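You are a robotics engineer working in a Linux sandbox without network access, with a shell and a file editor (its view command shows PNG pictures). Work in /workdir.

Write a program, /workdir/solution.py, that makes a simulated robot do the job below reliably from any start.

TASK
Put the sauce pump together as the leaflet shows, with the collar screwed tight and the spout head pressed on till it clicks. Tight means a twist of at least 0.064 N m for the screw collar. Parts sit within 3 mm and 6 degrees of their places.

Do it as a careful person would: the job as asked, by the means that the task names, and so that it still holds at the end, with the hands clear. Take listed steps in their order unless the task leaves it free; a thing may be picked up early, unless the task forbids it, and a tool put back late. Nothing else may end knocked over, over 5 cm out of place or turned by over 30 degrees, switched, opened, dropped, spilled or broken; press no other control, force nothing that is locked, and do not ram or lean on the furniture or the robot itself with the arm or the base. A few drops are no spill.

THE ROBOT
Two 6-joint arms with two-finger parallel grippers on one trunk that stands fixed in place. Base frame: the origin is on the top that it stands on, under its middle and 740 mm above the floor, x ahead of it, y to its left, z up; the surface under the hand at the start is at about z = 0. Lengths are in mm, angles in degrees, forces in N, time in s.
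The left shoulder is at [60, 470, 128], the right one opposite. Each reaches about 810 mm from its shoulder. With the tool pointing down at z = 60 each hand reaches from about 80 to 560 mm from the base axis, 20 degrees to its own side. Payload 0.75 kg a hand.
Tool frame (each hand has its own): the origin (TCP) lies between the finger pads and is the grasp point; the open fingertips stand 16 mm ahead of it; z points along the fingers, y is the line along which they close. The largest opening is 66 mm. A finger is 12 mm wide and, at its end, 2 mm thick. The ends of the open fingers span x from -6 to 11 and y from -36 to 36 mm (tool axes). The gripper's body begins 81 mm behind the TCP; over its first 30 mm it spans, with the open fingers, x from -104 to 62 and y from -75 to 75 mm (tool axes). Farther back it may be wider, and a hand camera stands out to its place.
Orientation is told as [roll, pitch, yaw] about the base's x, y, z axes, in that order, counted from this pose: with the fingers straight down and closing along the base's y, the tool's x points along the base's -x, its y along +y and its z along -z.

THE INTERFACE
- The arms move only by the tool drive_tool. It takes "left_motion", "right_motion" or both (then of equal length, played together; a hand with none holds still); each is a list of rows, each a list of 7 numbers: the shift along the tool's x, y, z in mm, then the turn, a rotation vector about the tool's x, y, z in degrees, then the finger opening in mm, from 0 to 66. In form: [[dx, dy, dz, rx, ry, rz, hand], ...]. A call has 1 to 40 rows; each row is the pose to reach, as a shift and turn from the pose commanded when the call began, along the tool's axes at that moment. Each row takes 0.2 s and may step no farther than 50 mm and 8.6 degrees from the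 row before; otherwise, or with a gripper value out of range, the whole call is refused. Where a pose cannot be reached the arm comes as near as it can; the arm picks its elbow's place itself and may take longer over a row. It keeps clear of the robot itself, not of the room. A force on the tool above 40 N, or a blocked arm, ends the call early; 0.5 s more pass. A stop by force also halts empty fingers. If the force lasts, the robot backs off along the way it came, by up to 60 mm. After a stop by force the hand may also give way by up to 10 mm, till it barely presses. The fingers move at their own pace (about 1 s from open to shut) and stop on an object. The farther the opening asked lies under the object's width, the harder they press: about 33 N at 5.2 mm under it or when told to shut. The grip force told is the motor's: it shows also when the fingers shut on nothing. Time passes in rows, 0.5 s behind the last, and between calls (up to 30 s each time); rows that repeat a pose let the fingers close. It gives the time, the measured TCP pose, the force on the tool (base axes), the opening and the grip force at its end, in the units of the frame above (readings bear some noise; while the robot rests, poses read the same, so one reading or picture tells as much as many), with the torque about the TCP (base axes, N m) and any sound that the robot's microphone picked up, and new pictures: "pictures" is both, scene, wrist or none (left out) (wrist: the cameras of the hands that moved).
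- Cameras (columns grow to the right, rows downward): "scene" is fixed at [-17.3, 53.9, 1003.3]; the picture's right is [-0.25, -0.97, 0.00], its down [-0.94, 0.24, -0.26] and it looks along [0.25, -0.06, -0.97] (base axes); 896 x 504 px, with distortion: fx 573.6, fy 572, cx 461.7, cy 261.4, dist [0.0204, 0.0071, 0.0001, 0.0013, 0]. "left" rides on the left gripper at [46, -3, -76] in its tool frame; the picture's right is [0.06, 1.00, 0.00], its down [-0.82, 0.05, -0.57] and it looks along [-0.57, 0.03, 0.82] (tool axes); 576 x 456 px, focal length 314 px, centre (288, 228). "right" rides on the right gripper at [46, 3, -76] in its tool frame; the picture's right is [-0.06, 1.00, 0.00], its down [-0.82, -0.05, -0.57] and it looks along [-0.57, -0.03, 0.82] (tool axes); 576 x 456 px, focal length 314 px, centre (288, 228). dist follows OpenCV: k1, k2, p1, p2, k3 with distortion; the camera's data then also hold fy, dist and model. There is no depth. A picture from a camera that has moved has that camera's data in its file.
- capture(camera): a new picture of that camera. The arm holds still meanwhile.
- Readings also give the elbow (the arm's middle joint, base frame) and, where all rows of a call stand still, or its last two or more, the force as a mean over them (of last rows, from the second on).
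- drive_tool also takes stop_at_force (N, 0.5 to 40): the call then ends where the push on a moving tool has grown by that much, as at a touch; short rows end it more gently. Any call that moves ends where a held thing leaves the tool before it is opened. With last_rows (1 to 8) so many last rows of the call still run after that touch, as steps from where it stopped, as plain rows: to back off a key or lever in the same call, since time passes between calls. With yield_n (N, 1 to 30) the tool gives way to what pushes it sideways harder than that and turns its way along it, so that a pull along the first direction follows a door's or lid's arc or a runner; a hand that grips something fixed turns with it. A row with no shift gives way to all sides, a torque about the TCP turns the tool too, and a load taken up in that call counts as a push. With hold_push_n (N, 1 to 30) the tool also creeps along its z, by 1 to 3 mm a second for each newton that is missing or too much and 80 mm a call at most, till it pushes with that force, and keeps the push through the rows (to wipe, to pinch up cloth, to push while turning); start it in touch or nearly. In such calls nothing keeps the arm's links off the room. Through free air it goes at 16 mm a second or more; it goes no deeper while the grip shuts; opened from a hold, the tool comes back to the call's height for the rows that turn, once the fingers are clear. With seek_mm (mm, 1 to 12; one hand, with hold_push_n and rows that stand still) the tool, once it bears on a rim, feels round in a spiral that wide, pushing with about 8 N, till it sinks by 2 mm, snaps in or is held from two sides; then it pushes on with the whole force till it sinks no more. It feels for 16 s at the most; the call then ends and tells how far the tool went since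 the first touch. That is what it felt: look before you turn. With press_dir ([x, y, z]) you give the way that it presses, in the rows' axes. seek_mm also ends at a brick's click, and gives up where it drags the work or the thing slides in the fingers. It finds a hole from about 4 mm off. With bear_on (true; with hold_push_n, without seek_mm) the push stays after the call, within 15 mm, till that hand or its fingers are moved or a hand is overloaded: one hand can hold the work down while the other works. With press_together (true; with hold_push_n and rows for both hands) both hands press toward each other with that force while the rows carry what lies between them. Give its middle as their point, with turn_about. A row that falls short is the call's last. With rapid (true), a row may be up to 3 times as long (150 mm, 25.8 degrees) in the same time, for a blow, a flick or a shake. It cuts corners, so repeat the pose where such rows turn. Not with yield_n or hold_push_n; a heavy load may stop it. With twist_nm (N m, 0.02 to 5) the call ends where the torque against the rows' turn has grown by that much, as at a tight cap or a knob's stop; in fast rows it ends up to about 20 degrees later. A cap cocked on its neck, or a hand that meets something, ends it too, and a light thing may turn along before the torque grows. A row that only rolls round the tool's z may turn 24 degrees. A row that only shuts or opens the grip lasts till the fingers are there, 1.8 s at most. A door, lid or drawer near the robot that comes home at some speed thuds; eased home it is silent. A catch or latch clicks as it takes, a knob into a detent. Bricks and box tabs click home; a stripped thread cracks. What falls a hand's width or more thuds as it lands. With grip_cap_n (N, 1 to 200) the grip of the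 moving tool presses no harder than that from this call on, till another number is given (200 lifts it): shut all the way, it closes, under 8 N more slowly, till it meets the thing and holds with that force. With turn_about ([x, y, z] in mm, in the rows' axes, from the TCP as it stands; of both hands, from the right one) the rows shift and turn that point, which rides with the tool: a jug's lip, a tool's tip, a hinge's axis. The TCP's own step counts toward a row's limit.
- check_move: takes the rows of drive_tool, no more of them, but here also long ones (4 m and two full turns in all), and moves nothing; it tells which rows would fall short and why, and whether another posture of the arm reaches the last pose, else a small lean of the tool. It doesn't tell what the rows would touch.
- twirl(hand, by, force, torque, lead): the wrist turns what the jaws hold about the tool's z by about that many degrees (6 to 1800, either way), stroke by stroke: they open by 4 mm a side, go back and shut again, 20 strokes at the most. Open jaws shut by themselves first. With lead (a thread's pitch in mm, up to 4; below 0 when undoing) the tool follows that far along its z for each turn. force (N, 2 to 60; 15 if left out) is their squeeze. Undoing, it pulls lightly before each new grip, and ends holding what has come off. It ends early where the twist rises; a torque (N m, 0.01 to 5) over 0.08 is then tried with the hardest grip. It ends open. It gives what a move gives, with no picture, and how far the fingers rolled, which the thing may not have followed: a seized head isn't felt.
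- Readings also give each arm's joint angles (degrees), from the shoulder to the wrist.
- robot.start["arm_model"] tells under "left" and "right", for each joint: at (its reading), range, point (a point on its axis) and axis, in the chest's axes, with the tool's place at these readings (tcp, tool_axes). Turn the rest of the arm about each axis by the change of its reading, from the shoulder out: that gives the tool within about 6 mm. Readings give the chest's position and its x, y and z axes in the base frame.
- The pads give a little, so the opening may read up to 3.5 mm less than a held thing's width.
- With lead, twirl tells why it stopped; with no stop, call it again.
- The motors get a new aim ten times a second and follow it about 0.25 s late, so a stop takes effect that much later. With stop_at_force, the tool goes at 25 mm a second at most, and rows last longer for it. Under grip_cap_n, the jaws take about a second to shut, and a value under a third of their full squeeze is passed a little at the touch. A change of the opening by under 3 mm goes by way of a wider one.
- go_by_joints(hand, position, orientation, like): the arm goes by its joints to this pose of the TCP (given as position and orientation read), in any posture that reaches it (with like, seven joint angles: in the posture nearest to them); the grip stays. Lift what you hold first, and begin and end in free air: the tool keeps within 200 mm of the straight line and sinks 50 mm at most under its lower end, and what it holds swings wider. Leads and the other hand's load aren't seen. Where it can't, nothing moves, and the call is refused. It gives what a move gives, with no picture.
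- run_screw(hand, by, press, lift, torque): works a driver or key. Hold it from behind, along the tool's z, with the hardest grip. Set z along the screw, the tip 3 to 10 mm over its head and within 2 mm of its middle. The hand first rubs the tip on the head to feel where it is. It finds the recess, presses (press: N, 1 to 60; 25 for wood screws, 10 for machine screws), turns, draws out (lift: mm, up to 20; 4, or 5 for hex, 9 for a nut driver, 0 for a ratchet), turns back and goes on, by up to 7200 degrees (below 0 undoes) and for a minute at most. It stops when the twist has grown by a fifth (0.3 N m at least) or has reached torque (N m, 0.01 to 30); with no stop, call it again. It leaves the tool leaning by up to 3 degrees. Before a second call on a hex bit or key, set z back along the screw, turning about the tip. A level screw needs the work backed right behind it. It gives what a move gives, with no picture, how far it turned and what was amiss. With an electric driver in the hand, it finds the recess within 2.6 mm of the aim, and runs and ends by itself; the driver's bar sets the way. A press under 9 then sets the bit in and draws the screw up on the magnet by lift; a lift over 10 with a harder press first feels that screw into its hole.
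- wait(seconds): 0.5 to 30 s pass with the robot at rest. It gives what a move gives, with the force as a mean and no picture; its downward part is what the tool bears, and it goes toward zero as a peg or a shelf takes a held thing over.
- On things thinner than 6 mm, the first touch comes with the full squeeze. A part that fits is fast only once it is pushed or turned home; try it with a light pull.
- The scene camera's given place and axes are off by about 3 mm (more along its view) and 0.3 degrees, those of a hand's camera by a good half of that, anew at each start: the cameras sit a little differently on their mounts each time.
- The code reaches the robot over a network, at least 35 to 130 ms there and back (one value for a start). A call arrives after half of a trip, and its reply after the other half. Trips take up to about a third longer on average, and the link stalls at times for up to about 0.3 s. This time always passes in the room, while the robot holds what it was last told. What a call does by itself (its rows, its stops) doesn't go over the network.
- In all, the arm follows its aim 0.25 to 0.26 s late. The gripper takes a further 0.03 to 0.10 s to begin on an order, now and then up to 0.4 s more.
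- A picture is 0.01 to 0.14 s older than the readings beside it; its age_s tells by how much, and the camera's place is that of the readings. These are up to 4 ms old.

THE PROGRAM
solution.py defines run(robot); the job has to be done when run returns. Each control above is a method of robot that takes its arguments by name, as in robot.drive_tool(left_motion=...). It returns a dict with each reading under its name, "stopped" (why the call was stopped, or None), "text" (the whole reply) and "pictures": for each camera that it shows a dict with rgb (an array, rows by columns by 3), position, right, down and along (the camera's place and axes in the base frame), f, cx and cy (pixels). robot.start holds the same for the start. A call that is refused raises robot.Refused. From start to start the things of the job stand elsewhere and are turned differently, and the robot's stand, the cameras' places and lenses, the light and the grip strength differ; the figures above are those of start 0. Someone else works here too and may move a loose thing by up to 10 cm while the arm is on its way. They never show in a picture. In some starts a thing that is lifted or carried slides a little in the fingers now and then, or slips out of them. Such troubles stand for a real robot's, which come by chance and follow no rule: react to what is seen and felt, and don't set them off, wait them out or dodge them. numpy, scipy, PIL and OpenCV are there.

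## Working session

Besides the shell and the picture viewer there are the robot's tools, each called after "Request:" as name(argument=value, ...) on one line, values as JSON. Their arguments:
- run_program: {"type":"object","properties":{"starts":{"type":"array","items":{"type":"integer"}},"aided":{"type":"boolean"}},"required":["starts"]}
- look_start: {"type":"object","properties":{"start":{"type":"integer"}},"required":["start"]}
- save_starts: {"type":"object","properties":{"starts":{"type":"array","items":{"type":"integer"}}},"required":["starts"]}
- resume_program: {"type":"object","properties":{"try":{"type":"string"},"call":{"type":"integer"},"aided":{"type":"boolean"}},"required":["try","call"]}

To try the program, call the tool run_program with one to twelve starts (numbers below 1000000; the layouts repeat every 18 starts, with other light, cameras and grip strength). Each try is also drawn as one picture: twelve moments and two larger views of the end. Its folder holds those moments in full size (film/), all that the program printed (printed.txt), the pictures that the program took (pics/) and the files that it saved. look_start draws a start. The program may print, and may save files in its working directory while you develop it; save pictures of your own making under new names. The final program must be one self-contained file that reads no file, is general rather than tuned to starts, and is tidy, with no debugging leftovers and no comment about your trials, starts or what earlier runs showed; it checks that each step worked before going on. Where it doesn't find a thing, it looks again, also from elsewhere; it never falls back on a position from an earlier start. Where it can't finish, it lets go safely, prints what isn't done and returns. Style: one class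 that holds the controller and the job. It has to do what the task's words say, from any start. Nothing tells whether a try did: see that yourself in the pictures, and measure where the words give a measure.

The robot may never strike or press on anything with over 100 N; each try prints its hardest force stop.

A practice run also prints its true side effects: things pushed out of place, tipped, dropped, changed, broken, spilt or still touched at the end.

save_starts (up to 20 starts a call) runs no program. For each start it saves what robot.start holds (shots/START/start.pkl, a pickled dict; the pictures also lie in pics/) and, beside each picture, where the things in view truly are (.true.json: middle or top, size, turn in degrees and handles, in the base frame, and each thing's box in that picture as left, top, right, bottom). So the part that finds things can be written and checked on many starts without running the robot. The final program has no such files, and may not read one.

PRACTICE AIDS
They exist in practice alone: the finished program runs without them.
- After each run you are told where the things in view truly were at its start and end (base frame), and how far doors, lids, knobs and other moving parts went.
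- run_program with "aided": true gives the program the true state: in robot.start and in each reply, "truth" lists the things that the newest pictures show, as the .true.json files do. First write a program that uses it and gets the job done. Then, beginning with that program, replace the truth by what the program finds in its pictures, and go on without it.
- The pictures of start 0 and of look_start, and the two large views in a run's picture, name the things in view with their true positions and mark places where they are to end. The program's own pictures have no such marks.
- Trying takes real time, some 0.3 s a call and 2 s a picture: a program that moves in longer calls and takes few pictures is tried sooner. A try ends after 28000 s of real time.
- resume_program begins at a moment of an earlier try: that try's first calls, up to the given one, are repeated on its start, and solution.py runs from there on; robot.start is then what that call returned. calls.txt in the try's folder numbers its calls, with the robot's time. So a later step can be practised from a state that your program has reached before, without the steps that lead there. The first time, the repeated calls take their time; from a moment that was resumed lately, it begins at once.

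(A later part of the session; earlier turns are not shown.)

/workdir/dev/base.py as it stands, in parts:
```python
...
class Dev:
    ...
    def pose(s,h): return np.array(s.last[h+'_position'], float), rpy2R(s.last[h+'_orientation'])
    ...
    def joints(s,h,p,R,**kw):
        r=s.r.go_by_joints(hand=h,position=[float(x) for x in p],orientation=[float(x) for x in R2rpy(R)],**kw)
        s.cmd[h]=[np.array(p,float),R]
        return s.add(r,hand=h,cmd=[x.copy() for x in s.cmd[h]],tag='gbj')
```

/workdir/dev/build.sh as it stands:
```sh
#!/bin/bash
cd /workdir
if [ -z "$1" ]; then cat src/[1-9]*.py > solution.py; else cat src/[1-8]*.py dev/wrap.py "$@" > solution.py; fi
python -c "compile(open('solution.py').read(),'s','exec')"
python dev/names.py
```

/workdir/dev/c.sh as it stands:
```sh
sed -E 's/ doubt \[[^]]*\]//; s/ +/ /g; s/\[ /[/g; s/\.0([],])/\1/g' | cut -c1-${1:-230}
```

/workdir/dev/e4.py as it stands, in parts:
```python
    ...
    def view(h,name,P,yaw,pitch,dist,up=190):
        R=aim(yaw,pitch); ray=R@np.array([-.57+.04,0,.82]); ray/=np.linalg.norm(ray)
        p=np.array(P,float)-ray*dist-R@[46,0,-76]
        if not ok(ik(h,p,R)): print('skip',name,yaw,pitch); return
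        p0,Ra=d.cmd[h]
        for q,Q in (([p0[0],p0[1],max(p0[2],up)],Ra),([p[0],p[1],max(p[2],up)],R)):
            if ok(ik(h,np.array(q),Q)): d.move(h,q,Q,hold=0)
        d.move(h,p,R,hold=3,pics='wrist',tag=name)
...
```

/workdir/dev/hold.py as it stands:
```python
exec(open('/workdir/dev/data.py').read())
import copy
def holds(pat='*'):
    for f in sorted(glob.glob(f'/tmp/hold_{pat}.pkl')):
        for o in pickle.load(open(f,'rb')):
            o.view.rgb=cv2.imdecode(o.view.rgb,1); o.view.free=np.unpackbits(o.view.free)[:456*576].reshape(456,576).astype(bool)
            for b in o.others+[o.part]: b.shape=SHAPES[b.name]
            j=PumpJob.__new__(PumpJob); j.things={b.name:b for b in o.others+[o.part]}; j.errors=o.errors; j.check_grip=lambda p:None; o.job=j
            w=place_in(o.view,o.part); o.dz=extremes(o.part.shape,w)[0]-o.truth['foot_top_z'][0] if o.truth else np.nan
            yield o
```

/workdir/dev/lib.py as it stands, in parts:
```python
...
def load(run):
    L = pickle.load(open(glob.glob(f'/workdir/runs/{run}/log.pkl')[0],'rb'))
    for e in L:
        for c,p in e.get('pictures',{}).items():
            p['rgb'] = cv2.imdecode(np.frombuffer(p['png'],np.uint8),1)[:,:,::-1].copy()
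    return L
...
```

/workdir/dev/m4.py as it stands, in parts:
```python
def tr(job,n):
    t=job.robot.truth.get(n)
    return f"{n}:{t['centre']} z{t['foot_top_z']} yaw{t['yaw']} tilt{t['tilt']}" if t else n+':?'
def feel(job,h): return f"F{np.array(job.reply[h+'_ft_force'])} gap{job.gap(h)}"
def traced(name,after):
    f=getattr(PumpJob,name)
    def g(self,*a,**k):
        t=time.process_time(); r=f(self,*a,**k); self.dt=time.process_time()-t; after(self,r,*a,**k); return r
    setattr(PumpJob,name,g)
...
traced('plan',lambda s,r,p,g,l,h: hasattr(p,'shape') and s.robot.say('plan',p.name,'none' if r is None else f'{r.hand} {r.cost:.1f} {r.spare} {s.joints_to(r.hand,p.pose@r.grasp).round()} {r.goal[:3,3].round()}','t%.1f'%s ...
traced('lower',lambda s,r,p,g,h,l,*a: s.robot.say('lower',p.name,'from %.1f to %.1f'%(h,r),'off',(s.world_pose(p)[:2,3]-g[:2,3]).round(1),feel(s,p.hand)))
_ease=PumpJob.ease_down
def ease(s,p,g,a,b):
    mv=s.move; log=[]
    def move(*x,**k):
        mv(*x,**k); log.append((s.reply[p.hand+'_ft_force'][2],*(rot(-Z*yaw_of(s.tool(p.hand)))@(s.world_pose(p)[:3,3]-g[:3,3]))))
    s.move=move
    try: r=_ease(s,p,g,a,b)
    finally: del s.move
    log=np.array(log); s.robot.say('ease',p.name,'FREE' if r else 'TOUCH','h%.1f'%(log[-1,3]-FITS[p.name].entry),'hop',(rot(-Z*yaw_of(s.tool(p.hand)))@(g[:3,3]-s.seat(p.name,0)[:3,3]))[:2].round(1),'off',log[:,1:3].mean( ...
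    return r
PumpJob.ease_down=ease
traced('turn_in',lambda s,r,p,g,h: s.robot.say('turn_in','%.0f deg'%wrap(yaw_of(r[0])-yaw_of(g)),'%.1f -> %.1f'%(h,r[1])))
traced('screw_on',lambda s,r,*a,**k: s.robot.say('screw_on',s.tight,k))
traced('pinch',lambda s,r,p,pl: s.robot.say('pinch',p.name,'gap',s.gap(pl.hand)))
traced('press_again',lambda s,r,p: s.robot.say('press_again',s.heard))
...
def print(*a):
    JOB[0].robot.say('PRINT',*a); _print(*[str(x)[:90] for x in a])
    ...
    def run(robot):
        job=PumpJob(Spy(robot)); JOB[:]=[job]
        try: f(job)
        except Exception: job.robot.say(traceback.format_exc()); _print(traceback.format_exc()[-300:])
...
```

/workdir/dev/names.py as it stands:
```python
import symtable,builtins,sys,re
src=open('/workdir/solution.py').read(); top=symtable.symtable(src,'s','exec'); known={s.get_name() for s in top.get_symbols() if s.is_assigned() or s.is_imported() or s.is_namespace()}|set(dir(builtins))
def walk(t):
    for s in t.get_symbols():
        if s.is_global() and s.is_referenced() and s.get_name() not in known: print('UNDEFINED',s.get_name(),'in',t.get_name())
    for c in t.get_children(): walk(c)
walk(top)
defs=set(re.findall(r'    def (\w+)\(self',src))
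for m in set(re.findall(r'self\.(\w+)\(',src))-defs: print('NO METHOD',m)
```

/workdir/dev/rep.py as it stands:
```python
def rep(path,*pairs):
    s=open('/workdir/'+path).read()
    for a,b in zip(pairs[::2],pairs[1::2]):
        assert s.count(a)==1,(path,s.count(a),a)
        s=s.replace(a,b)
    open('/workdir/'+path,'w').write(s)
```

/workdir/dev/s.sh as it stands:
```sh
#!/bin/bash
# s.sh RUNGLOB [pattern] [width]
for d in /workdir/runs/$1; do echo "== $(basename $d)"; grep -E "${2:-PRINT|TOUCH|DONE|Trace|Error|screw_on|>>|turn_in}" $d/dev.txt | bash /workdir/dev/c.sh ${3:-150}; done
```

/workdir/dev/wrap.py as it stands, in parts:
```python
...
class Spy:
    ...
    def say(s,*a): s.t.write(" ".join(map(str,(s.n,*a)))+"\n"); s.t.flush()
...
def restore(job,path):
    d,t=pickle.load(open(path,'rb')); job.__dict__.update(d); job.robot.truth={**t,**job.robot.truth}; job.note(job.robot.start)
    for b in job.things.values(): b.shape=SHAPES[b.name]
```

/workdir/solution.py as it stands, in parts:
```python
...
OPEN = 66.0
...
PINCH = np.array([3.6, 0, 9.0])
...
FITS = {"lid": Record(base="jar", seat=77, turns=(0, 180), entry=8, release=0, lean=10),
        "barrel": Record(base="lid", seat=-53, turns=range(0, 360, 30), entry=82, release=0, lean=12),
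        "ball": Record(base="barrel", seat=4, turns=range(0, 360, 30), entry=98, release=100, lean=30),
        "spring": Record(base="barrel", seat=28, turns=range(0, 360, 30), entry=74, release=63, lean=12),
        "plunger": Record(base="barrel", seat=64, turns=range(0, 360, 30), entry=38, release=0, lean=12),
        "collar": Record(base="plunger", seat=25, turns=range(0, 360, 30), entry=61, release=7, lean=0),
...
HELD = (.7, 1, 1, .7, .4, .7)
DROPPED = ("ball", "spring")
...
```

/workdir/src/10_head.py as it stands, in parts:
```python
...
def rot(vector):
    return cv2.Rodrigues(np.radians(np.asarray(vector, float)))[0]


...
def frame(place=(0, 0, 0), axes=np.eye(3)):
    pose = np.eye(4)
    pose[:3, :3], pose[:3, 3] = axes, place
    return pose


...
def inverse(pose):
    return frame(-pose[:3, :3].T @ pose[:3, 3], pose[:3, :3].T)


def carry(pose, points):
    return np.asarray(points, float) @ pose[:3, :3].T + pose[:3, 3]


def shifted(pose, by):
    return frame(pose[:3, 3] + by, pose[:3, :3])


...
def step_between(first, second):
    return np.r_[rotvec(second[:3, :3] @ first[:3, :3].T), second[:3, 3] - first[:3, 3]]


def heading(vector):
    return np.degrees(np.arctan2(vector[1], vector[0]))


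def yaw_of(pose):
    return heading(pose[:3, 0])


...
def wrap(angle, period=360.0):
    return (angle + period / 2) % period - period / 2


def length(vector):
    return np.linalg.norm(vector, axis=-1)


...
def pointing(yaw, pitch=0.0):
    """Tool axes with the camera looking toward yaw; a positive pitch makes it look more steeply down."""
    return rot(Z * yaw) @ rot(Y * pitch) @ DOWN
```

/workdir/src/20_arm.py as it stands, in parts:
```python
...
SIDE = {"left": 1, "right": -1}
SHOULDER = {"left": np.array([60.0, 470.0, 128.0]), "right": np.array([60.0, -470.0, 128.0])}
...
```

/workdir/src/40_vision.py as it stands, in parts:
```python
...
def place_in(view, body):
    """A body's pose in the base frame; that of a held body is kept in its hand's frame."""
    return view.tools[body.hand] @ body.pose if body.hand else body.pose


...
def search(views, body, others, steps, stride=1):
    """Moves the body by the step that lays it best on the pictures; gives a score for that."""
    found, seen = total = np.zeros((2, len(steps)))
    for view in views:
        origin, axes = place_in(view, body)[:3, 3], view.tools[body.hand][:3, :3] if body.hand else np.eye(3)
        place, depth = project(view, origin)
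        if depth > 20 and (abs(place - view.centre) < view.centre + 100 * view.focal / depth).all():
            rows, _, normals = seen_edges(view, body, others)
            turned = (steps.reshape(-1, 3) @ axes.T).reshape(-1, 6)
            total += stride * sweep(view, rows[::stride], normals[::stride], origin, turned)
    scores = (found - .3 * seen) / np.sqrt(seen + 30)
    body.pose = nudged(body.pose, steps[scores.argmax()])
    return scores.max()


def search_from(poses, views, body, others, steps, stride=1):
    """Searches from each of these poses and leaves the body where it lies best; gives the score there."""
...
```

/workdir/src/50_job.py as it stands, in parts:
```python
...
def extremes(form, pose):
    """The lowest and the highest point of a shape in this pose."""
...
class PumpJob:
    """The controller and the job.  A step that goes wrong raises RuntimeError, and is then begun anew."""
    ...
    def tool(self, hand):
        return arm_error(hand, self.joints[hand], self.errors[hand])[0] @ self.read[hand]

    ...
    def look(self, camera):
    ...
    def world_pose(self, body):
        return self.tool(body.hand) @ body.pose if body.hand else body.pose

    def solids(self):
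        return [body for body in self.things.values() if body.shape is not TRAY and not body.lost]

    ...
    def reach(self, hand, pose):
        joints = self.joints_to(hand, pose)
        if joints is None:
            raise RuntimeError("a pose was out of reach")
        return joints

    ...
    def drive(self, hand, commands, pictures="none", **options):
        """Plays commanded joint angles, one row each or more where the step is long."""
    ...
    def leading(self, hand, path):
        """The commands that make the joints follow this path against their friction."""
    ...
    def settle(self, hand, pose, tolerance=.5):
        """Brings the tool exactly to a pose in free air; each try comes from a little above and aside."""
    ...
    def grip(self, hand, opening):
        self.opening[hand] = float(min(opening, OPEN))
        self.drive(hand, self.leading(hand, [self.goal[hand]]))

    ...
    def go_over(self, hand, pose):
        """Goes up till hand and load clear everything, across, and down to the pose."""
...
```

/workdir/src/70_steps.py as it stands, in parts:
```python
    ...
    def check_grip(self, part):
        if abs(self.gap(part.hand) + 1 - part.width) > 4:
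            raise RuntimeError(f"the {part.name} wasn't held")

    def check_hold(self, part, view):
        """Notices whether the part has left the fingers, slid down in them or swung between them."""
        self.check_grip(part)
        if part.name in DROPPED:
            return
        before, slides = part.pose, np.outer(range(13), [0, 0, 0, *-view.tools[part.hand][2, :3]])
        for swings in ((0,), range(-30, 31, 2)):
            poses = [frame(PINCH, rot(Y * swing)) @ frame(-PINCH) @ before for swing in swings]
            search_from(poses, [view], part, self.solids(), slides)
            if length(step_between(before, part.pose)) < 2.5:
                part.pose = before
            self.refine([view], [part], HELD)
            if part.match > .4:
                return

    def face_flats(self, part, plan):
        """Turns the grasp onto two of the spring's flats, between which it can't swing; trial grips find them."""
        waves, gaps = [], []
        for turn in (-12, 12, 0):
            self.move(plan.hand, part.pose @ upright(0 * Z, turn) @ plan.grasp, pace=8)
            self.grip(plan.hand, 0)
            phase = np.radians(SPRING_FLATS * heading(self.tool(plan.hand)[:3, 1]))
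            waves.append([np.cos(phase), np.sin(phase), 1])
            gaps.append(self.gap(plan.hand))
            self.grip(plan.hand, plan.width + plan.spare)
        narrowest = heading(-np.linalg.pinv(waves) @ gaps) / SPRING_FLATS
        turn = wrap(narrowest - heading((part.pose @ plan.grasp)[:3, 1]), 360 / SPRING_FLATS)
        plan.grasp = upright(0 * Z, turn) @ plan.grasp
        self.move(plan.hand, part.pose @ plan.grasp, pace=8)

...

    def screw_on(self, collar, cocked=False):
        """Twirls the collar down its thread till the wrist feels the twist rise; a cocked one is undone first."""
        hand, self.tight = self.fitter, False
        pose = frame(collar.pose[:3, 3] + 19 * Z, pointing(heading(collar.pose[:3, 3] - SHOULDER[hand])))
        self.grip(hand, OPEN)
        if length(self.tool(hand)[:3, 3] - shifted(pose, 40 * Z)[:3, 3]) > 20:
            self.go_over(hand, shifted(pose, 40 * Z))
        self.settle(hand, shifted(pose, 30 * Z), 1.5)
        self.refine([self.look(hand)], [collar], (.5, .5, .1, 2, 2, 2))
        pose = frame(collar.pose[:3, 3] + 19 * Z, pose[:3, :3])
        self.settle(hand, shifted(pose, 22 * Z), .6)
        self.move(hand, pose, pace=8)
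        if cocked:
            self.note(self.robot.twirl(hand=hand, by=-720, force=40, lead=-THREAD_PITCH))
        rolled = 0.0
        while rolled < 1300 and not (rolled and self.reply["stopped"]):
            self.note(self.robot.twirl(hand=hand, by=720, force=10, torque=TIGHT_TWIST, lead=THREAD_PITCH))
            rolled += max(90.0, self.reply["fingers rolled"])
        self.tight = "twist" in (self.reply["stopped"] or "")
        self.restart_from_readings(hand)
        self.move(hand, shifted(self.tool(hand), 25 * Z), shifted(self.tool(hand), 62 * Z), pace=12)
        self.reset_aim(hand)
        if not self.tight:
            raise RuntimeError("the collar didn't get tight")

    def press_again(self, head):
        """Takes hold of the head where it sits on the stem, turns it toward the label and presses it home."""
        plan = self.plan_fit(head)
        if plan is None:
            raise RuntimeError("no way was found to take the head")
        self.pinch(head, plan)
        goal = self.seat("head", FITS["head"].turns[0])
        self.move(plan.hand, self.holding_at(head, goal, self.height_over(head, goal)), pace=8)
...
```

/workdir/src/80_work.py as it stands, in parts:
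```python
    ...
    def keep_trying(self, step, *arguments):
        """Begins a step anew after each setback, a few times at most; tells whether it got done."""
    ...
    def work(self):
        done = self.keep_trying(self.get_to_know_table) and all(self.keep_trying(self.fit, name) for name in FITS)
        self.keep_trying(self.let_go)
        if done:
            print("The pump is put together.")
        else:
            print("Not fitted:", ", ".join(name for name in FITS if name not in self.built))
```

```bash
cd /workdir && python - <<'E'
exec(open('/workdir/dev/rep.py').read())
rep('src/40_vision.py','turned = (steps.reshape','moves = (steps.reshape','origin, turned)','origin, moves)')
s=open('src/70_steps.py').read()
a=s.index('    def check_hold('); b=s.index('    def face_flats(')
s=s[:a]+'''    def check_hold(self, part, view):
        """Notices whether the part has left the fingers, slid in them or swung between them."""
        self.check_grip(part)
        if part.name in DROPPED:
            return
        before, down, best = part.pose, -view.tools[part.hand][2, :3], Record(match=-1.0)
        for slides, swings in (((0,), (0,)), (range(-4, 13), (0,)), (range(13), range(-30, 31, 2))):
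            poses = [frame(PINCH, rot(Y * swing)) @ frame(-PINCH) @ before for swing in swings]
            steps = [[0, 0, 0, *(slide * down + aside * X)] for slide in slides for aside in np.arange(-2, 2.5, .5)]
            search_from(poses, [view], part, self.solids(), np.array(steps))
            self.refine([view], [part], HELD)
            if part.match > best.match + .08:
                best = Record(match=part.match, pose=part.pose)
            if best.match > (.4 if len(slides) > 1 else .55):
                break
        part.match, part.pose = best.match, best.pose

'''+s[b:]
open('src/70_steps.py','w').write(s)
E
cat dev/data.py | head -8; cat > /tmp/h5.py <<'E'
exec(open('/workdir/dev/hold.py').read())
import collections
R=collections.defaultdict(list)
for o in holds():
    p=o.part
    if p.name in DROPPED: continue
    before=p.pose; ms=[]
    rf=PumpJob.refine
    def refine(*a,**k): rf(o.job,*a,**k); ms.append('%.2f'%p.match+str(step_between(before,p.pose)[[1,3,5]].round(1)))
    o.job.refine=refine; o.job.check_hold(p,o.view)
    st=step_between(before,p.pose); dz=extremes(p.shape,place_in(o.view,p))[0]-o.truth['foot_top_z'][0] if o.truth else np.nan
    R[p.name].append((p.match,*st[[1,3,4,5]],dz))
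    if len(ms)>1 and (abs(st[5])>1.5 or abs(st[1])>1.5 or abs(dz)>3 or p.match<.4): print(o.run[4:],o.n,p.name,'dz %.1f>%.1f'%(o.dz,dz),'m%.2f s%.0f'%(p.match,p.seen),*ms)
for n,r in R.items(): r=np.array(r); print(n,len(r),np.nanmean(r,0),np.nanstd(r,0))
E
export OMP_NUM_THREADS=1; python /tmp/h5.py | bash dev/c.sh 170
```

```text
exec(open('/workdir/dev/lib.py').read())
for _f in sorted(glob.glob('/workdir/src/5*.py')): exec(compile(open(_f).read()+''.join(open(g).read() for g in sorted(glob.glob('/workdir/src/[6-8]*.py'))),'job','exec'))
def survey_data(run):
    d,t=pickle.load(open(glob.glob(f'/workdir/runs/{run}/ck_cal.pkl')[0],'rb'))
    n=[int(l.split()[0]) for l in open(glob.glob(f'/workdir/runs/{run}/dev.txt')[0]) if 'CHECKPOINT cal' in l][0]
    f=open(glob.glob(f'/workdir/runs/{run}/log.pkl')[0],'rb'); V=[]; last=None
    for k in range(n+1):
        e=pickle.load(f)
start0 253 barrel dz -5.6>-5.5 m0.47 s80 0.47[-0.4 -0.2 -0.1] 0.46[-0.2 0.1 -0.3]
start0 259 barrel dz -8.8>-8.2 m0.51 s77 0.35[-0.1 0.6 -0.8] 0.35[0. 1. -1.2] 0.51[9.4 16. -4.6]
start0 261 barrel dz -7.0>-1.2 m0.47 s72 0.36[0.1 0.3 -0.1] 0.47[-0. -0.1 -5.8]
start0 266 barrel dz -8.0>-7.8 m0.37 s77 0.37[-0. 0.2 -0.2] 0.36[0.2 0.6 -0.4] 0.43[8.1 12.2 -2.3]
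start0 268 barrel dz -7.5>-7.9 m0.49 s77 0.39[-0.2 -0.3 -0.2] 0.44[0.4 -0.2 -5. ] 0.49[8.2 13.2 -3.9]
start0 273 barrel dz -7.7>-7.9 m0.46 s79 0.36[-0.1 -0.2 0. ] 0.36[0.1 0.2 -0.2] 0.46[8.3 13.3 -3.9]
start0 275 barrel dz -6.3>-6.6 m0.49 s77 0.38[-0.1 -0.1 -0.1] 0.44[0.5 0.3 -5.3] 0.49[8.1 13. -3.9]
start0 279 barrel dz -7.4>-7.7 m0.49 s79 0.38[0.1 0.2 -0. ] 0.44[1.1 1.3 -5.6] 0.49[8.3 13.3 -3.9]
start0 281 barrel dz -6.5>-6.9 m0.50 s79 0.40[-0.2 -0.2 -0.2] 0.40[0.1 0.2 -0.4] 0.50[8.1 12.9 -3.8]
start0 287 barrel dz -7.4>-7.7 m0.45 s79 0.35[-0.1 -0.2 0.3] 0.35[-0.1 -0.2 0.3] 0.45[8.5 13.5 -3.9]
start0 289 barrel dz -7.3>-7.5 m0.38 s78 0.38[-0.1 -0.2 0.2] 0.38[0.1 0.2 -0. ] 0.44[8.2 12.1 -2.6]
start0 294 barrel dz -7.8>-7.6 m0.37 s79 0.37[-0.2 -0.2 -0.2] 0.38[-0.1 0.1 -0.4] 0.42[8.1 12.4 -3.2]
start0 296 barrel dz -6.8>-6.9 m0.38 s78 0.38[-0.1 -0.2 0.1] 0.38[0.1 0.2 -0.1] 0.44[8.2 12.2 -2.6]
start0 302 barrel dz -7.6>-7.4 m0.47 s79 0.38[-0.2 -0.2 -0.1] 0.38[-0.2 -0.2 -0.1] 0.47[8.2 13.3 -4.5]
start0 304 barrel dz -6.6>-6.4 m0.39 s77 0.39[0.1 0.2 -0.2] 0.45[0.6 0.3 -5.5] 0.44[8. 11.8 -2.5]
start0 309 barrel dz -7.4>-7.6 m0.37 s79 0.37[-0.2 -0.3 0.2] 0.41[0.4 -0.1 -4.7] 0.40[8.2 12. -2.4]
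start0 311 barrel dz -6.7>-6.8 m0.36 s79 0.36[-0.2 -0.2 0. ] 0.42[0.5 -0.1 -4.7] 0.40[8.2 12.4 -3.3]
start0 316 barrel dz -7.3>-2.6 m0.43 s71 0.31[-0. -0.3 0.5] 0.43[0.5 -0.1 -4.7]
start0 318 barrel dz -6.9>-7.2 m0.47 s79 0.38[0.1 0.2 -0.1] 0.41[0.3 -0.3 -4.7] 0.47[8.2 13.2 -4.4]
start0 323 barrel dz -7.5>-7.5 m0.40 s76 0.40[-0.1 -0.2 -0. ] 0.41[0.1 0.3 -0.2]
start0 325 barrel dz -6.1>-6.2 m0.48 s79 0.37[-0.1 -0.2 -0.1] 0.42[0.4 -0.1 -5.4] 0.48[8.3 13.2 -4.6]
start0 332 barrel dz -6.8>-1.8 m0.54 s107 0.46[-0.2 -1.7 -2.6] 0.54[-0.6 -1.6 -5. ]
start0 334 barrel dz -6.6>-1.7 m0.50 s110 0.38[-0.2 -1.8 -1.7] 0.50[-0.1 -0.6 -4.9]
start0 369 barrel dz -8.8>-9.0 m0.49 s79 0.35[-0.2 1. -0.4] 0.37[0.1 1.8 -1.5] 0.49[10.5 16.8 -6.1]
start0 371 barrel dz -6.1>-5.7 m0.50 s80 0.37[0.5 0.8 -0. ] 0.36[1.1 2. -1.5] 0.50[5.7 9.6 -5.1]
start0 409 barrel dz -3.6>-7.1 m0.38 s86 0.29[0. 2.3 -0.7] 0.33[-0.2 3.6 3.1] 0.38[11.5 20.6 -7. ]
start0 451 barrel dz -5.9>-5.9 m0.33 s93 0.33[-0.2 1.6 -1.1] 0.34[-0. 1.9 -1.4] 0.32[13.8 19.8 -16.1]
start0 453 barrel dz -4.1>-2.8 m0.30 s90 0.30[0.6 -1.6 -0.2] 0.38[-1. -3.4 -4.9] 0.30[-9.8 -15.1 9.3]
start0 461 barrel dz -8.6>-8.1 m0.33 s88 0.33[-0.2 -0.1 -0.6] 0.33[-0. 0.2 -1. ] 0.33[-0.2 -0.1 -0.6]
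start0 463 barrel dz -6.9>-6.6 m0.31 s89 0.31[0. 0.1 -0.3] 0.32[0.3 0.5 -0.7] 0.31[-1.9 -2.9 1.5]
start0 470 barrel dz -7.8>-6.3 m0.44 s88 0.30[-0.1 -0.3 -0.5] 0.32[0.6 1. -1.5] 0.44[5.1 8.1 -6.3]
start0 472 barrel dz -8.2>-8.2 m0.32 s89 0.32[0. -0.4 0.1] 0.32[0. -0.4 0.1] 0.36[1.9 3.1 -2.5]
start0 479 barrel dz -8.2>-8.2 m0.31 s88 0.31[-0.2 -0.4 0.1] 0.30[-0.4 -0.8 0.5] 0.36[4. 5.9 -3.1]
start0 481 barrel dz -8.6>-8.3 m0.31 s88 0.31[-0.2 -0.5 -0.2] 0.32[-0.1 -0.2 -0.7] 0.33[-2.4 -3.9 1.1]
start0 488 barrel dz -8.7>-8.5 m0.27 s87 0.27[-0.3 -0.8 0. ] 0.33[-0.1 -0.2 -0.9] 0.32[1.9 2.7 -1.7]
start0 490 barrel dz -7.6>-7.3 m0.37 s87 0.37[-0.5 -1. -0.2] 0.37[-0.2 -0.5 -0.5] 0.35[1.8 2.5 -1.1]
start0 497 barrel dz -8.3>-8.2 m0.33 s87 0.33[-0.3 -0.6 -0. ] 0.36[0.2 0.1 -6.2] 0.37[4. 6.3 -2.1]
start0 499 barrel dz -6.4>-6.2 m0.32 s86 0.32[-0.2 -0.4 -0.1] 0.34[0.6 -0. -4.9] 0.34[4. 6.4 -1.7]
start0 506 barrel dz -8.2>-8.0 m0.35 s86 0.35[-0.2 -0.5 -0.1] 0.35[0.1 0. -0.4] 0.37[2.1 3.1 -0.8]
start0 508 barrel dz -7.7>-1.6 m0.45 s77 0.35[-0.1 -0.4 -0.2] 0.45[0.2 -0.4 -6. ]
start0 547 barrel dz -6.9>-1.9 m0.44 s77 0.34[0. -0.7 0.6] 0.44[0.4 -0.3 -4.9]
start0 549 barrel dz -5.5>-5.2 m0.37 s84 0.37[-0.2 -0.1 -0.2] 0.39[1. 1.2 -5.1] 0.38[7.1 10.4 0.2]
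start0 555 barrel dz -7.6>-1.9 m0.51 s79 0.39[-0.1 -1. 0.5] 0.51[0.1 -0.3 -5.8]
start0 557 barrel dz -6.6>-6.7 m0.36 s84 0.36[0.2 0.3 0.1] 0.44[0.4 0.6 -5.2] 0.42[6.5 10.2 -0.3]
start0 564 barrel dz -8.3>-2.2 m0.52 s79 0.41[-0.2 -0.5 -0.1] 0.52[0.1 0.4 -6.2]
start0 566 barrel dz -8.3>-2.7 m0.50 s78 0.38[-0.2 -0.4 0. ] 0.50[-0.1 0.4 -5.6]
start0 572 barrel dz -8.5>-2.6 m0.51 s77 0.41[-0. 0.1 -0.2] 0.51[-0. 0.5 -5.9]
start0 574 barrel dz -7.5>-1.7 m0.50 s76 0.38[0. -0. 0.] 0.50[-0. 0.4 -5.8]
start0 581 barrel dz -8.2>-2.5 m0.54 s85 0.40[0.2 0.2 0.4] 0.54[-0.1 0.2 -5.8]
start0 584 barrel dz -4.5>-2.7 m0.51 s91 0.51[-0.4 0. -1.9] 0.53[-0.6 0.1 -3.3]
start0 692 barrel dz -6.4>-6.5 m0.38 s92 0.38[-0.2 -0.3 0.2] 0.38[-0. 0. -0.2] 0.38[-0.2 -0.3 0.2]
start0 698 barrel dz -9.4>-9.0 m0.45 s93 0.35[-0.3 1.1 -1. ] 0.35[-0.1 1.5 -1.3] 0.45[7.8 14.1 -3.9]
start0 700 barrel dz -7.8>-8.2 m0.37 s92 0.37[0.6 0.8 0.2] 0.37[0.8 1.2 -0.2] 0.39[2.1 3.4 -0.7]
start0 705 barrel dz -9.9>-10.2 m0.39 s94 0.31[0.4 1.1 0.7] 0.34[-0.4 1.6 -2.5] 0.39[7.9 13.4 -4.6]
start0 707 barrel dz -6.5>-6.4 m0.41 s94 0.41[0.3 0.5 -0.3] 0.40[0.4 0.9 -0.8]
start0 713 barrel dz -9.5>-10.2 m0.30 s95 0.30[0.2 1.1 0.4] 0.30[0.1 0.8 0.8] 0.34[8.2 13.2 -6.5]
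start0 715 barrel dz -7.6>-7.8 m0.32 s95 0.32[0.6 -0.1 0.2] 0.36[-0.7 -1.2 -6. ] 0.38[3.9 5.5 -3.5]
start0 721 barrel dz -11.1>-11.3 m0.28 s96 0.28[-0.1 0.1 0.2] 0.28[-0.1 0.1 0.2] 0.33[5.9 9.6 -4.9]
start0 723 barrel dz -9.2>-8.5 m0.33 s94 0.33[-0.2 -0.6 -0.6] 0.35[1.3 2.1 -2.3] 0.41[3.7 5.9 -4.2]
start1 478 head dz 0.9>1.3 m0.34 s80 0.34[0.1 -0.2 -0.3] 0.34[0.1 -0.2 -0.3] 0.34[0.1 -0.2 -0.3]
start1 481 head dz 1.7>1.8 m0.34 s80 0.34[-0. 0.1 -0.2] 0.34[-0. 0.1 -0.2] 0.34[-0. 0.1 -0.2]
start1 502 head dz 0.3>0.7 m0.35 s86 0.35[0.3 0.4 -0.4] 0.35[0.3 0.5 -0.6] 0.35[0.3 0.4 -0.4]
start1 505 head dz 2.2>2.0 m0.35 s77 0.35[-0. -0.1 0.2] 0.35[-0. -0.1 0.2] 0.26[-13.8 -4.6 -0.6]
start1 507 head dz 2.4>2.2 m0.32 s87 0.32[0.1 -0. 0.1] 0.32[0.1 -0. 0.1] 0.27[-9.4 -3.1 -0.6]
start2 126 barrel dz 2.9>3.9 m0.53 s80 0.53[-0.1 -0.1 -0.9] 0.53[-0. 0. -1.1]
start2 196 barrel dz 6.9>1.1 m0.42 s72 0.33[-0.5 1.5 0.4] 0.42[-1.2 0.7 5.8]
start2 233 barrel dz -5.1>-5.1 m0.47 s123 0.47[0.8 2.7 -1.3] 0.49[0.9 2.9 -1.5]
start2 236 barrel dz -4.9>-4.7 m0.48 s119 0.48[0.1 0.2 -0.3] 0.51[-0.8 -2.4 -6.2]
start5 189 barrel dz 5.3>3.8 m0.54 s70 0.40[-0. 0.9 1.6] 0.47[-0.3 0.8 7. ] 0.54[-8.4 -12.2 3. ]
start6 56 lid dz 6.4>0.2 m0.66 s144 0.33[0.4 0.8 1.6] 0.66[-0.3 -0. 6.1]
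start6 350 plunger dz -7.9>-8.2 m0.44 s87 0.44[0.4 1.5 0.3] 0.48[-0.3 0.3 7.9]
start6 352 plunger dz -14.5>-14.6 m0.49 s87 0.49[0.2 0.3 0.1] 0.49[-0. 0.3 -0.6]
start6 384 plunger dz -12.1>-12.3 m0.46 s89 0.46[-0.2 -0.1 0.1] 0.46[-0.6 -0.6 3.1]
start6 386 plunger dz -11.9>-12.2 m0.48 s90 0.48[0.2 0.3 0.4] 0.49[0.3 -0.5 5.7]
start6 418 plunger dz -15.2>-15.3 m0.44 s90 0.44[-0.5 -0.5 0. ] 0.44[-0.4 -0.6 0.9]
start6 420 plunger dz -15.5>-15.6 m0.48 s90 0.48[0.1 0.2 0.1] 0.48[0.1 0.1 1. ]
start6 452 plunger dz -15.4>-15.3 m0.45 s89 0.45[-0.3 -0.4 -0.2] 0.44[-0.3 -0.5 0.8]
start6 454 plunger dz -15.1>-15.2 m0.50 s90 0.50[-0. 0.2 0.1] 0.49[0.2 0.1 0.9]
start7 321 plunger dz 0.6>0.3 m0.40 s66 0.40[0.3 0. 0.4] 0.40[0.3 0. 0.4] 0.40[0.3 0. 0.4]
start8 57 lid dz 8.2>1.6 m0.69 s147 0.33[-0.3 1.1 0.7] 0.69[-0. 0.1 6.7]
start8 455 collar dz 0.3>-0.3 m0.46 s59 0.46[2.5 -0.9 0.6] 0.46[2.5 -0.9 0.6]
start8 457 collar dz 3.4>3.5 m0.50 s65 0.50[0.5 0.3 -0.4] 0.50[0.5 0.3 -0.4]
start8 461 collar dz 1.3>1.3 m0.39 s59 0.39[-0. 0.1 -0. ] 0.39[-0. 0.1 -0. ] 0.46[4.9 0.9 -0.8]
start8 463 collar dz 2.3>1.2 m0.45 s62 0.45[3.1 0.2 -0.1] 0.45[3.1 0.2 -0.1]
lid 27 [0.67 -0.01 0. 0.03 0.47 0.75] [0.03 0.09 0.13 0.08 1.69 0.62]
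barrel 130 [0.48 0.88 1.6 -0.01 -1.18 -2.38] [0.09 2.92 4.75 0.17 2.2 4.17]
plunger 39 [0.56 0.08 0.04 0.01 0.19 -2.51] [0.07 0.16 0.3 0.28 0.19 5.77]
collar 49 [0.54 0.44 0.05 -0.01 -0.13 1.56] [0.05 0.66 0.27 0.14 0.31 0.79]
head 47 [0.53 0.12 0.07 -0. -0.08 1.8 ] [0.07 0.18 0.2 0.08 0.31 0.64]
```

```bash
cd /workdir && cat > /tmp/h6.py <<'E'
exec(open('/workdir/dev/hold.py').read())
import collections
if len(sys.argv)>2: exec(open(sys.argv[2]).read())
R=collections.defaultdict(list); last=None; out=[]
for o in holds():
    p=o.part
    if p.name not in sys.argv[1].split(','): continue
    pinches=[int(l.split()[0]) for l in open(f'/workdir/runs/{o.run}/dev.txt') if l.split()[1:2]==['pinch']]
    key=(o.run,max(n for n in pinches if n<=o.n))
    if last and last[0]==key: p.pose=last[1]
    else: first=p.pose; out.append([f'{o.run[9:]}/{key[1]} {p.name[:3]}'])
    o.job.check_hold(p,o.view); last=(key,p.pose)
    st=step_between(first,p.pose); dz=extremes(p.shape,place_in(o.view,p))[0]-o.truth['foot_top_z'][0] if o.truth else np.nan
    R[p.name].append((p.match,*st[[1,3,4,5]],dz)); out[-1].append('%.0f:%.0f,%.1f,%.0f(%+.0f)'%(100*p.match,st[1],carry(p.pose@inverse(first),PINCH)[0]-PINCH[0],st[5],dz))
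for l in out: print(*l[:9],'...' if len(l)>9 else '',l[-1] if len(l)>9 else '')
for n,r in R.items(): r=np.array(r); print(n,len(r),np.nanmean(r,0),np.nanstd(r,0))
E
export OMP_NUM_THREADS=1; python /tmp/h6.py barrel,plunger
```

```text
0/98 bar 54:-0,-0.7,-0(-1) 51:-0,-0.7,-0(+1)  
0/122 bar 56:-0,0.1,-1(+1) 57:-0,0.1,-1(+2) 57:-0,0.2,-1(+2) 57:-0,0.2,-1(+2) 56:-0,1.0,-1(+1) 54:-1,1.1,-1(+2) 53:-1,3.2,-2(+2) 53:-2,3.7,-3(+4) ... 54:15,5.8,2(+3)
1/88 bar 61:-0,0.2,-0(+0) 61:0,0.0,-0(+1)  
1/114 bar 56:0,0.1,-0(+2) 57:0,0.1,-0(+2) 53:0,0.2,-1(+2) 47:-1,1.9,-1(+1) 49:-1,1.7,-1(+1)  
1/300 plu 64:0,-0.5,0(+0) 47:0,-0.7,1(+0) 55:0,-0.8,1(+0)  
2/98 bar 56:-1,0.2,-0(+0) 52:-1,-0.0,0(-0)  
2/124 bar 53:-0,0.1,-1(+4) 59:-0,0.3,-2(+3) 59:-0,0.3,-2(+3) 57:-1,3.7,-2(+4) 52:-1,5.2,-3(+10) 49:-1,5.2,-2(+7) 49:-1,5.2,-2(+7) 48:-1,5.2,-2(+7) ... 59:21,2.3,-6(+2)
2/411 plu 59:0,-0.3,1(-1) 63:0,-0.4,1(-1)  
2/435 plu 63:0,-0.2,-0(+3) 52:0,-0.2,-0(+2) 53:0,-0.3,0(+1)  
4/91 bar 58:-0,0.0,-0(+1) 55:-0,0.1,-1(+2) 59:-0,0.1,-1(+2) 48:-0,0.6,-2(+2) 49:-0,0.2,-1(+2)  
4/293 plu 62:0,-0.5,1(+0) 69:0,-0.6,1(-1)  
4/319 plu 63:0,-0.1,0(+1) 52:0,-0.3,0(+0) 60:0,-0.3,0(+1)  
5/90 bar 51:-0,0.1,-1(+1) 54:-0,-0.2,1(-0)  
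5/115 bar 53:-0,0.0,-0(+2) 55:-0,0.2,-1(+2) 57:-0,0.3,-1(+3) 58:-1,3.6,-2(+2) 47:-1,4.6,-3(+6) 63:15,4.4,1(+3) 63:15,4.3,1(+1) 54:16,4.6,1(+1) ... 52:16,4.6,1(+1)
5/477 plu 69:0,-0.5,0(+0) 61:0,-0.6,0(+1) 62:0,-0.6,0(+0)  
6/92 bar 50:-1,0.1,-0(+1) 51:-1,0.1,0(-0)  
6/119 bar 59:0,-0.3,-1(+2) 52:0,-0.3,-1(+2) 57:0,-0.3,-1(+2) 57:0,-0.3,-1(+1)  
6/309 plu 54:0,-0.1,-0(+1) 49:0,0.1,0(+1) 53:0,-0.0,1(+1) 48:1,1.1,1(+3) 45:1,0.8,2(+4) 45:0,1.6,3(+5) 46:0,1.3,4(+4) 46:0,1.1,5(+3) ... 51:1,0.2,7(+1)
7/102 bar 62:-0,-0.1,-0(+1) 59:-0,-0.2,-0(+1)  
7/128 bar 49:0,0.0,-0(+2) 52:0,0.2,-1(+2) 52:0,0.2,-1(+2)  
7/316 plu 60:0,0.2,0(+0) 40:0,-0.1,1(+0) 51:1,-0.4,1(-0)  
8/95 bar 62:-0,0.3,0(+0) 57:-1,0.5,3(+1)  
8/126 bar 56:-0,0.1,-1(+3) 59:-0,0.2,-2(+2) 58:0,0.2,-1(+2)  
8/283 plu 59:-0,0.0,0(+0) 64:0,0.0,0(-1)  
8/309 plu 62:0,-0.3,-0(+1) 56:0,-0.2,0(-0) 56:0,-0.2,0(-0) 57:0,-0.2,0(+1)  
9/101 bar 62:-0,-0.2,0(+1) 60:-0,-0.1,0(+1) 58:-0,-0.2,0(+1) 59:-0,-0.1,0(+1)  
9/293 plu 64:0,-0.1,0(-0) 57:0,-0.3,1(-0) 60:1,-0.5,1(-0)  
barrel 130 [ 0.5   3.36  8.43 -0.45 -0.31  1.2 ] [ 0.07  6.33 11.56  0.77  4.07  3.35]
plunger 39 [0.56 0.29 0.31 0.12 1.15 0.9 ] [0.07 0.2  0.63 0.37 1.77 1.45]
```

```bash
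cd /workdir && python - <<'E'
s=open('dev/m4.py').read()
import re
s='\n'.join(l for l in s.split('\n') if not l.startswith(("traced('lower'","traced('turn_in'")))
a=s.index('_ease=PumpJob'); b=s.index("traced('screw_on'")
s=s[:a]+'''_ease=PumpJob.ease_down
def ease(s,p,g,a,b,rims=()):
    mv=s.move; log=[]
    def move(*x,**k):
        mv(*x,**k); log.append((s.reply[p.hand+'_ft_force'][2],*(rot(-Z*yaw_of(s.tool(p.hand)))@(s.world_pose(p)[:3,3]-g[:3,3]))))
    s.move=move
    try: r=_ease(s,p,g,a,b,rims)
    finally: del s.move
    log=np.array(log); s.robot.say('ease',p.name,'SET' if not rims else 'HOME' if r<b+3.5 else 'TOUCH','h%.1f'%r,'off',log[:,1:3].mean(0).round(1),log[:,1:3].std(0).round(1),'last',log[-1,1:3].round(1),'Fz',*['%.0f'%f for f in log[:,0]])
    return r
PumpJob.ease_down=ease
traced('sight_square',lambda s,r,p: s.robot.say('square err %.1f'%wrap(yaw_of(p.pose)-s.robot.truth.get('barrel',{}).get('yaw',0),90),'lid err %.1f'%wrap(yaw_of(s.things['lid'].pose)-s.robot.truth.get('lid',{}).get('yaw',0),90)))
traced('press_home',lambda s,r,p,g: s.robot.say('press_home',s.heard,(s.world_pose(p)-g)[:3,3].round(1),feel(s,p.hand)))
'''+s[b:]
open('dev/m4.py','w').write(s)
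open('dev/res.py','w').write('''ATTEMPTS=4
def resume(job):
    t=job.robot.start['time_s']; p=job.robot.start['left_position']+job.robot.start['right_position']
    best=[]
    for f in glob.glob('/workdir/runs/0[2-9]*/ck_*.pkl'):
        r=pickle.load(open(f,'rb'))[0]['reply']
        best.append((length(np.subtract(p,r['left_position']+r['right_position'])),f))
    job.robot.say('RESUME',min(best)); restore(job,min(best)[1])
@safe
def run(job):
    if job.robot.start['time_s']<1: return job.work()
    resume(job)
    for n in FITS:
        if n not in job.built and (not job.keep_trying(job.fit,n) or n==globals().get('UNTIL')): break
''')
open('dev/x10.py','w').write('''
def screw_on(self, collar, cocked=False):
    hand, self.tight = self.fitter, False
    pose = frame(collar.pose[:3, 3] + 19 * Z, pointing(heading(collar.pose[:3, 3] - SHOULDER[hand])))
    self.grip(hand, OPEN)
    if length(self.tool(hand)[:3, 3] - shifted(pose, 40 * Z)[:3, 3]) > 20:
        self.go_over(hand, shifted(pose, 40 * Z))
    self.settle(hand, shifted(pose, 30 * Z), 1.5)
    self.refine([self.look(hand)], [collar], (.5, .5, .1, 2, 2, 2))
    pose = frame(collar.pose[:3, 3] + 20 * Z, pose[:3, :3])
    self.settle(hand, shifted(pose, 22 * Z), .6)
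    self.move(hand, pose, pace=8)
    total=0
    def at(roll):
        q=self.reach(hand,shifted(pose,-Z*min(total,720)/120)); q[5]=-SIDE[hand]*roll; return q
    def M(): return -self.reply[hand+'_moment'][2]
    def log(*a): self.robot.say('scr',total,*a,'M',np.array(self.reply[hand+'_moment']),feel(self,hand),'g',self.reply[hand+'_grip_force'],'trail %.1f'%(self.goal[hand][5]-self.joints[hand][5]),(self.tool(hand)-pose)[:3,3].round(1))
    for stroke,(steps,cap) in enumerate((([60]*5,8),([60]*5,8),([60,40,10,10,10,10],3),([10]*3,5),([10]*3,8),([5]*3,12))):
        self.grip(hand,OPEN); roll=-150 if stroke<3 else 30+0*stroke
        self.drive(hand,self.leading(hand,[at(r) for r in np.linspace(-SIDE[hand]*self.goal[hand][5],roll,40)]+[at(roll)]))
        self.look(hand); log('open',tr(self,'collar'),tr(self,'jar'))
        self.opening[hand]=0; self.drive(hand,self.leading(hand,[at(roll)]*8),grip_cap_n=cap); log('shut')
        for step in steps:
            path=[]
            for k in range(int(step/5)): total+=5; roll+=5; path.append(at(roll))
            self.drive(hand,self.leading(hand,path+path[-1:]*3)); log()
    self.opening[hand]=OPEN; self.drive(hand,self.leading(hand,[at(roll)]*8),grip_cap_n=200)
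    self.look(hand); log('open',tr(self,'collar'),tr(self,'jar'))
    self.tight=True
    self.move(hand, shifted(self.tool(hand), 25 * Z), shifted(self.tool(hand), 62 * Z), pace=12)
PumpJob.screw_on=screw_on
''')
E
dev/build.sh dev/m4.py dev/x10.py dev/res.py
```

```text
(no output)
```

Request:
resume_program(try="025_start9", call=337, aided=true)

```text
start 9: the program ran to its end; ended at 1103 s after 211 calls; force stops 0; side effects: none; picture: runs/026_start9/film.png
truly, at the start (base frame, mm): sauce jar middle [317.0, 17.0, 43.0], turned 138.0 degrees; pump lid middle [227.0, 232.0, 19.0], turned 3.0 degrees; pump barrel middle [361.0, -181.0, 55.0], turned -131.0 degrees; valve ball middle [144.0, -137.0, 18.0], turned 37.0 degrees; pump spring middle [242.0, -121.0, 18.0], turned -119.0 degrees; plunger middle [178.0, -261.0, 47.0], turned -144.0 degrees; screw collar middle [69.0, -328.0, 9.0], turned 146.0 degrees; spout head middle [359.0, -327.0, 17.0], turned -174.0 degrees; teal t-shirt middle [332.0, 483.0, 44.0], its own corners (two of the hem, then the upper outer ends) [[238.0, 475.0, 3.0], [342.0, 501.0, 2.0], [251.0, 354.0, 12.0], [263.0, 542.0, 1.0]], the middle of its top edge [442.0, 451.0, 5.0], 12% lying open; green parts tray middle [250.0, -220.0, 8.0], turned -90.0 degrees; glass cloth middle [528.0, -356.0, 27.0], its own corners [[490.0, -400.0, 1.0], [498.0, -485.0, 6.0], [562.0, -385.0, 1.0], [472.0, -240.0, 11.0]], 17% lying open; green lid tray middle [227.0, 232.0, 5.0], turned -87.0 degrees
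truly, at the end (base frame, mm): sauce jar middle [318.0, 15.0, 43.0], turned 137.0 degrees; pump lid middle [318.0, 15.0, 92.0], turned -43.0 degrees; pump barrel middle [318.0, 15.0, 75.0], turned -47.0 degrees; plunger middle [318.0, 15.0, 131.0], turned -100.0 degrees; screw collar middle [318.0, 15.0, 122.0], turned 162.0 degrees; spout head middle [336.0, 35.0, 176.0], turned 136.0 degrees; teal t-shirt middle [332.0, 483.0, 44.0], its own corners (two of the hem, then the upper outer ends) [[238.0, 475.0, 3.0], [342.0, 501.0, 2.0], [251.0, 354.0, 12.0], [263.0, 542.0, 1.0]], the middle of its top edge [442.0, 451.0, 5.0], 12% lying open; sauce pump leaflet middle [560.0, 3.0, 133.0], turned -89.0 degrees; green parts tray middle [250.0, -220.0, 8.0], turned -90.0 degrees; green lid tray middle [227.0, 232.0, 5.0], turned -87.0 degrees; glass cloth middle [528.0, -356.0, 27.0], its own corners [[490.0, -400.0, 1.0], [498.0, -485.0, 6.0], [562.0, -385.0, 1.0], [472.0, -240.0, 11.0]], 17% lying open
```

```bash
cd /workdir && dev/s.sh '026*' 'RESUME|ease|scr|press_home|PRINT|>>|DONE|Error' 190
```

```text
== 026_start9
0 RESUME (np.float64(0.2645751311064682), '/workdir/runs/025_start9/ck_plunger.pkl')
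23 ease collar SET h0.5 off [-0. -0.4] [0.2 0.2] last [0. -0.6] Fz 3 3 3 2 2 6 8
89 ease collar HOME h6.1 off [-0.1 -0.1] [0.3 0.4] last [-0.4 0.3] Fz 4 0 3 4 4 4 0 4 4 5 4 1 4 4 4 4 3 3 2 4 3 3 2 3 0 2 2 2 2 2 2 1 2 -2 3 0 2 7 6 9
96 screw_on collar by [0.1 -0. -0. -0.8 -1.2 0.6] m0.43 s94 at [316.4 18.8 119.3] yaw18 tilt0.8 collar:[318, 16, 128] z[119, 136] yaw166.0 tilt0
105 scr 0 open collar:[318, 16, 128] z[119, 136] yaw166.0 tilt0 jar:[317, 17, 43] z[0, 85] yaw138.0 tilt0 M [0.01 -0.05 0.01] F[3.4 -3.9 -0.5] gap66.0 g 0.0 trail 0.2 [-0.4 -0.9 0. ]
106 scr 0 shut M [0.04 -0.04 -0.02] F[3.2 -4.9 -0.6] gap40.3 g 7.8 trail -0.3 [-0.2 0. 0.5]
107 scr 60 M [-0.11 -0.14 0.03] F[-4.2 4.9 0.4] gap40.3 g 7.3 trail 0.0 [-0.4 0.4 2.2]
108 scr 120 M [0.01 -0.08 -0.01] F[1.8 -2.4 1.5] gap40.3 g 7.5 trail -0.1 [-0.9 0.4 -0.6]
109 scr 180 M [-0.15 -0.11 0. ] F[-4. 5.9 0.1] gap40.3 g 7.4 trail 0.0 [-1.1 0.5 0.2]
110 scr 240 M [-0.19 0.01 0.03] F[-1.1 2.5 -0.5] gap40.3 g 7.9 trail -0.2 [-0.8 0.7 -1.3]
111 scr 300 M [-0.14 -0.13 0.07] F[-2.5 6.4 -0.2] gap40.3 g 7.5 trail -0.1 [-0.7 0.7 0.3]
115 scr 300 open collar:[317, 17, 125] z[117, 134] yaw-134.0 tilt0 jar:[317, 17, 43] z[0, 85] yaw138.0 tilt0 M [-0.14 -0.06 0.02] F[-1.6 3.2 -2.8] gap66.0 g 0.1 trail 0.0 [-0.6 0.3 1.6]
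116 scr 300 shut M [-0.21 -0.05 0. ] F[-1.7 1.2 -1. ] gap40.3 g 7.7 trail 0.0 [-0.7 -0.5 1.6]
117 scr 360 M [0.18 0.06 0.02] F[1.9 -3.9 0.4] gap40.3 g 6.8 trail -0.3 [-1.7 -0.5 1.8]
118 scr 420 M [0.14 0.12 0. ] F[1.2 -2.5 0.6] gap40.3 g 6.9 trail -0.2 [-1.6 -0.3 1.3]
119 scr 480 M [0.18 0.06 0.01] F[2.7 -4.2 0.3] gap40.3 g 7.4 trail 0.0 [-0.5 0.2 0.5]
120 scr 540 M [0.15 0.04 0.04] F[1.1 -1. -0.4] gap40.3 g 6.8 trail -0.4 [0.2 0.6 -0.1]
121 scr 600 M [0.09 0.03 0.02] F[-0.5 0.9 0.6] gap40.3 g 7.2 trail -0.4 [0.2 0.5 0.1]
125 scr 600 open collar:[317, 17, 123] z[114, 131] yaw-73.0 tilt0 jar:[317, 17, 43] z[0, 85] yaw138.0 tilt0 M [-0.11 -0.06 -0.01] F[-2. 3. -1.2] gap66.0 g 0.0 trail 0.0 [-0.5 -0.1 0.6]
126 scr 600 shut M [-0.16 0. -0.03] F[-2.6 4.4 -0.2] gap40.6 g 4.6 trail 0.0 [-0.7 -0.4 0.9]
127 scr 660 M [-0.2 -0.01 0.02] F[-3.8 5.9 0.6] gap40.6 g 3.9 trail -0.3 [-1.3 -0.5 0.3]
128 scr 700 M [0.2 0.05 0.06] F[2.1 -4.8 3.3] gap40.6 g 3.8 trail -0.3 [-1.5 -0.3 -0.2]
129 scr 710 M [-0.2 -0.02 0.06] F[-3.9 5.5 -0.1] gap40.6 g 3.9 trail -0.4 [-1.4 0. 0.1]
130 scr 720 M [0.13 0.04 0.18] F[0.8 -2.5 1.4] gap40.6 g 3.9 trail -1.0 [-1.2 0.2 -0.3]
131 scr 730 M [0.12 0.16 0.06] F[4.3 -6.1 4.6] gap41.2 g 2.7 trail -0.6 [-0.6 0.2 -0.9]
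132 scr 740 M [-0.21 -0.01 0.08] F[-0.1 1.5 0. ] gap41.9 g 3.7 trail -0.5 [0.1 -0. -1.5]
136 scr 740 open collar:[318, 17, 122] z[113, 130] yaw162.0 tilt0 jar:[317, 17, 43] z[0, 85] yaw138.0 tilt0 M [0.1 -0.04 0. ] F[1.1 -3.9 0.7] gap65.7 g 0.0 trail 0.0 [-0.6 -0.4 -0.7]
137 scr 740 shut M [0.19 -0.04 0. ] F[3.4 -4. 1.5] gap40.6 g 6.9 trail 0.0 [-0.2 -0. -0.7]
138 scr 750 M [-0.05 -0.07 0.15] F[0. 1.2 0.2] gap41.2 g 5.7 trail -1.0 [-0.7 0.6 -0.5]
139 scr 760 M [0.15 0.07 0.12] F[0.4 -0.7 0. ] gap41.9 g 4.9 trail -1.0 [-0.4 0.7 -0.4]
140 scr 770 M [-0.12 -0.13 0.09] F[-1.5 4.5 0.2] gap40.9 g 2.7 trail -0.5 [-0.4 0.4 -0.1]
144 scr 770 open collar:[318, 17, 122] z[113, 130] yaw162.0 tilt0 jar:[317, 17, 43] z[0, 85] yaw138.0 tilt0 M [0.05 0.12 -0.04] F[-0.3 1.1 0.1] gap66.0 g 0.1 trail -0.3 [-0.4 -0.3 0.5]
145 scr 770 shut M [0.16 -0.04 0.01] F[-0.1 1. 0.7] gap40.6 g 5.4 trail -0.2 [-0.3 -0.4 0.6]
146 scr 780 M [-0.07 0.09 0.3 ] F[0.6 -1. 0.4] gap40.9 g 8.3 trail -1.9 [-0.4 -0.2 0.6]
147 scr 790 M [0.2 0.11 0.25] F[1.3 -3.4 3.7] gap41.6 g 8.3 trail -1.6 [0.8 1.9 0.7]
148 scr 800 M [0.19 0.17 0.21] F[4.1 -3.5 3.4] gap40.3 g 7.3 trail -1.4 [3.9 3.4 0.7]
152 scr 800 open collar:[318, 15, 122] z[113, 130] yaw162.0 tilt0 jar:[318, 15, 43] z[0, 85] yaw137.0 tilt0 M [0.09 0.12 -0.02] F[2.9 -3.8 1.7] gap66.0 g 0.1 trail 0.0 [-0.7 -0.2 0.1]
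153 scr 800 shut M [0.1 -0.06 0. ] F[-0.4 1.5 -0.4] gap40.3 g 10.4 trail 0.0 [0.2 1. 0.2]
154 scr 805 M [-0.15 -0.16 0.28] F[-3.8 7. -0.6] gap40.3 g 9.4 trail -1.6 [0.6 1.1 0.3]
155 scr 810 M [-0.04 0.1 0.3 ] F[2. -1.2 0.8] gap40.6 g 10.7 trail -1.7 [0.4 0.5 0.1]
156 scr 815 M [-0.06 -0.14 0.3 ] F[-2.6 6.5 0.3] gap40.9 g 11.8 trail -1.9 [0.8 1.7 0.4]
158 scr 815 open collar:[318, 15, 122] z[113, 130] yaw162.0 tilt0 jar:[318, 15, 43] z[0, 85] yaw137.0 tilt0 M [-0.03 -0.08 -0.02] F[-1.8 4.1 -1.1] gap65.7 g 0.0 trail -0.2 [0.2 1. 0.5]
163 DONE collar:[318, 15, 122] z[113, 130] yaw162.0 tilt0 
200 ease head HOME h6.6 off [-0.2 -0.4] [0.6 0.7] last [-0.5 0. ] Fz 5 -2 5 4 5 3 4 2 0 4 6 6 6 8 9
204 >> drive_tool heard: snap
204 press_home snap [-1. -1.7 0.8] F[1.6 4.5 15.1] gap32.7
211 DONE head:[336, 35, 176] z[159, 193] yaw136.0 tilt1 snap
```

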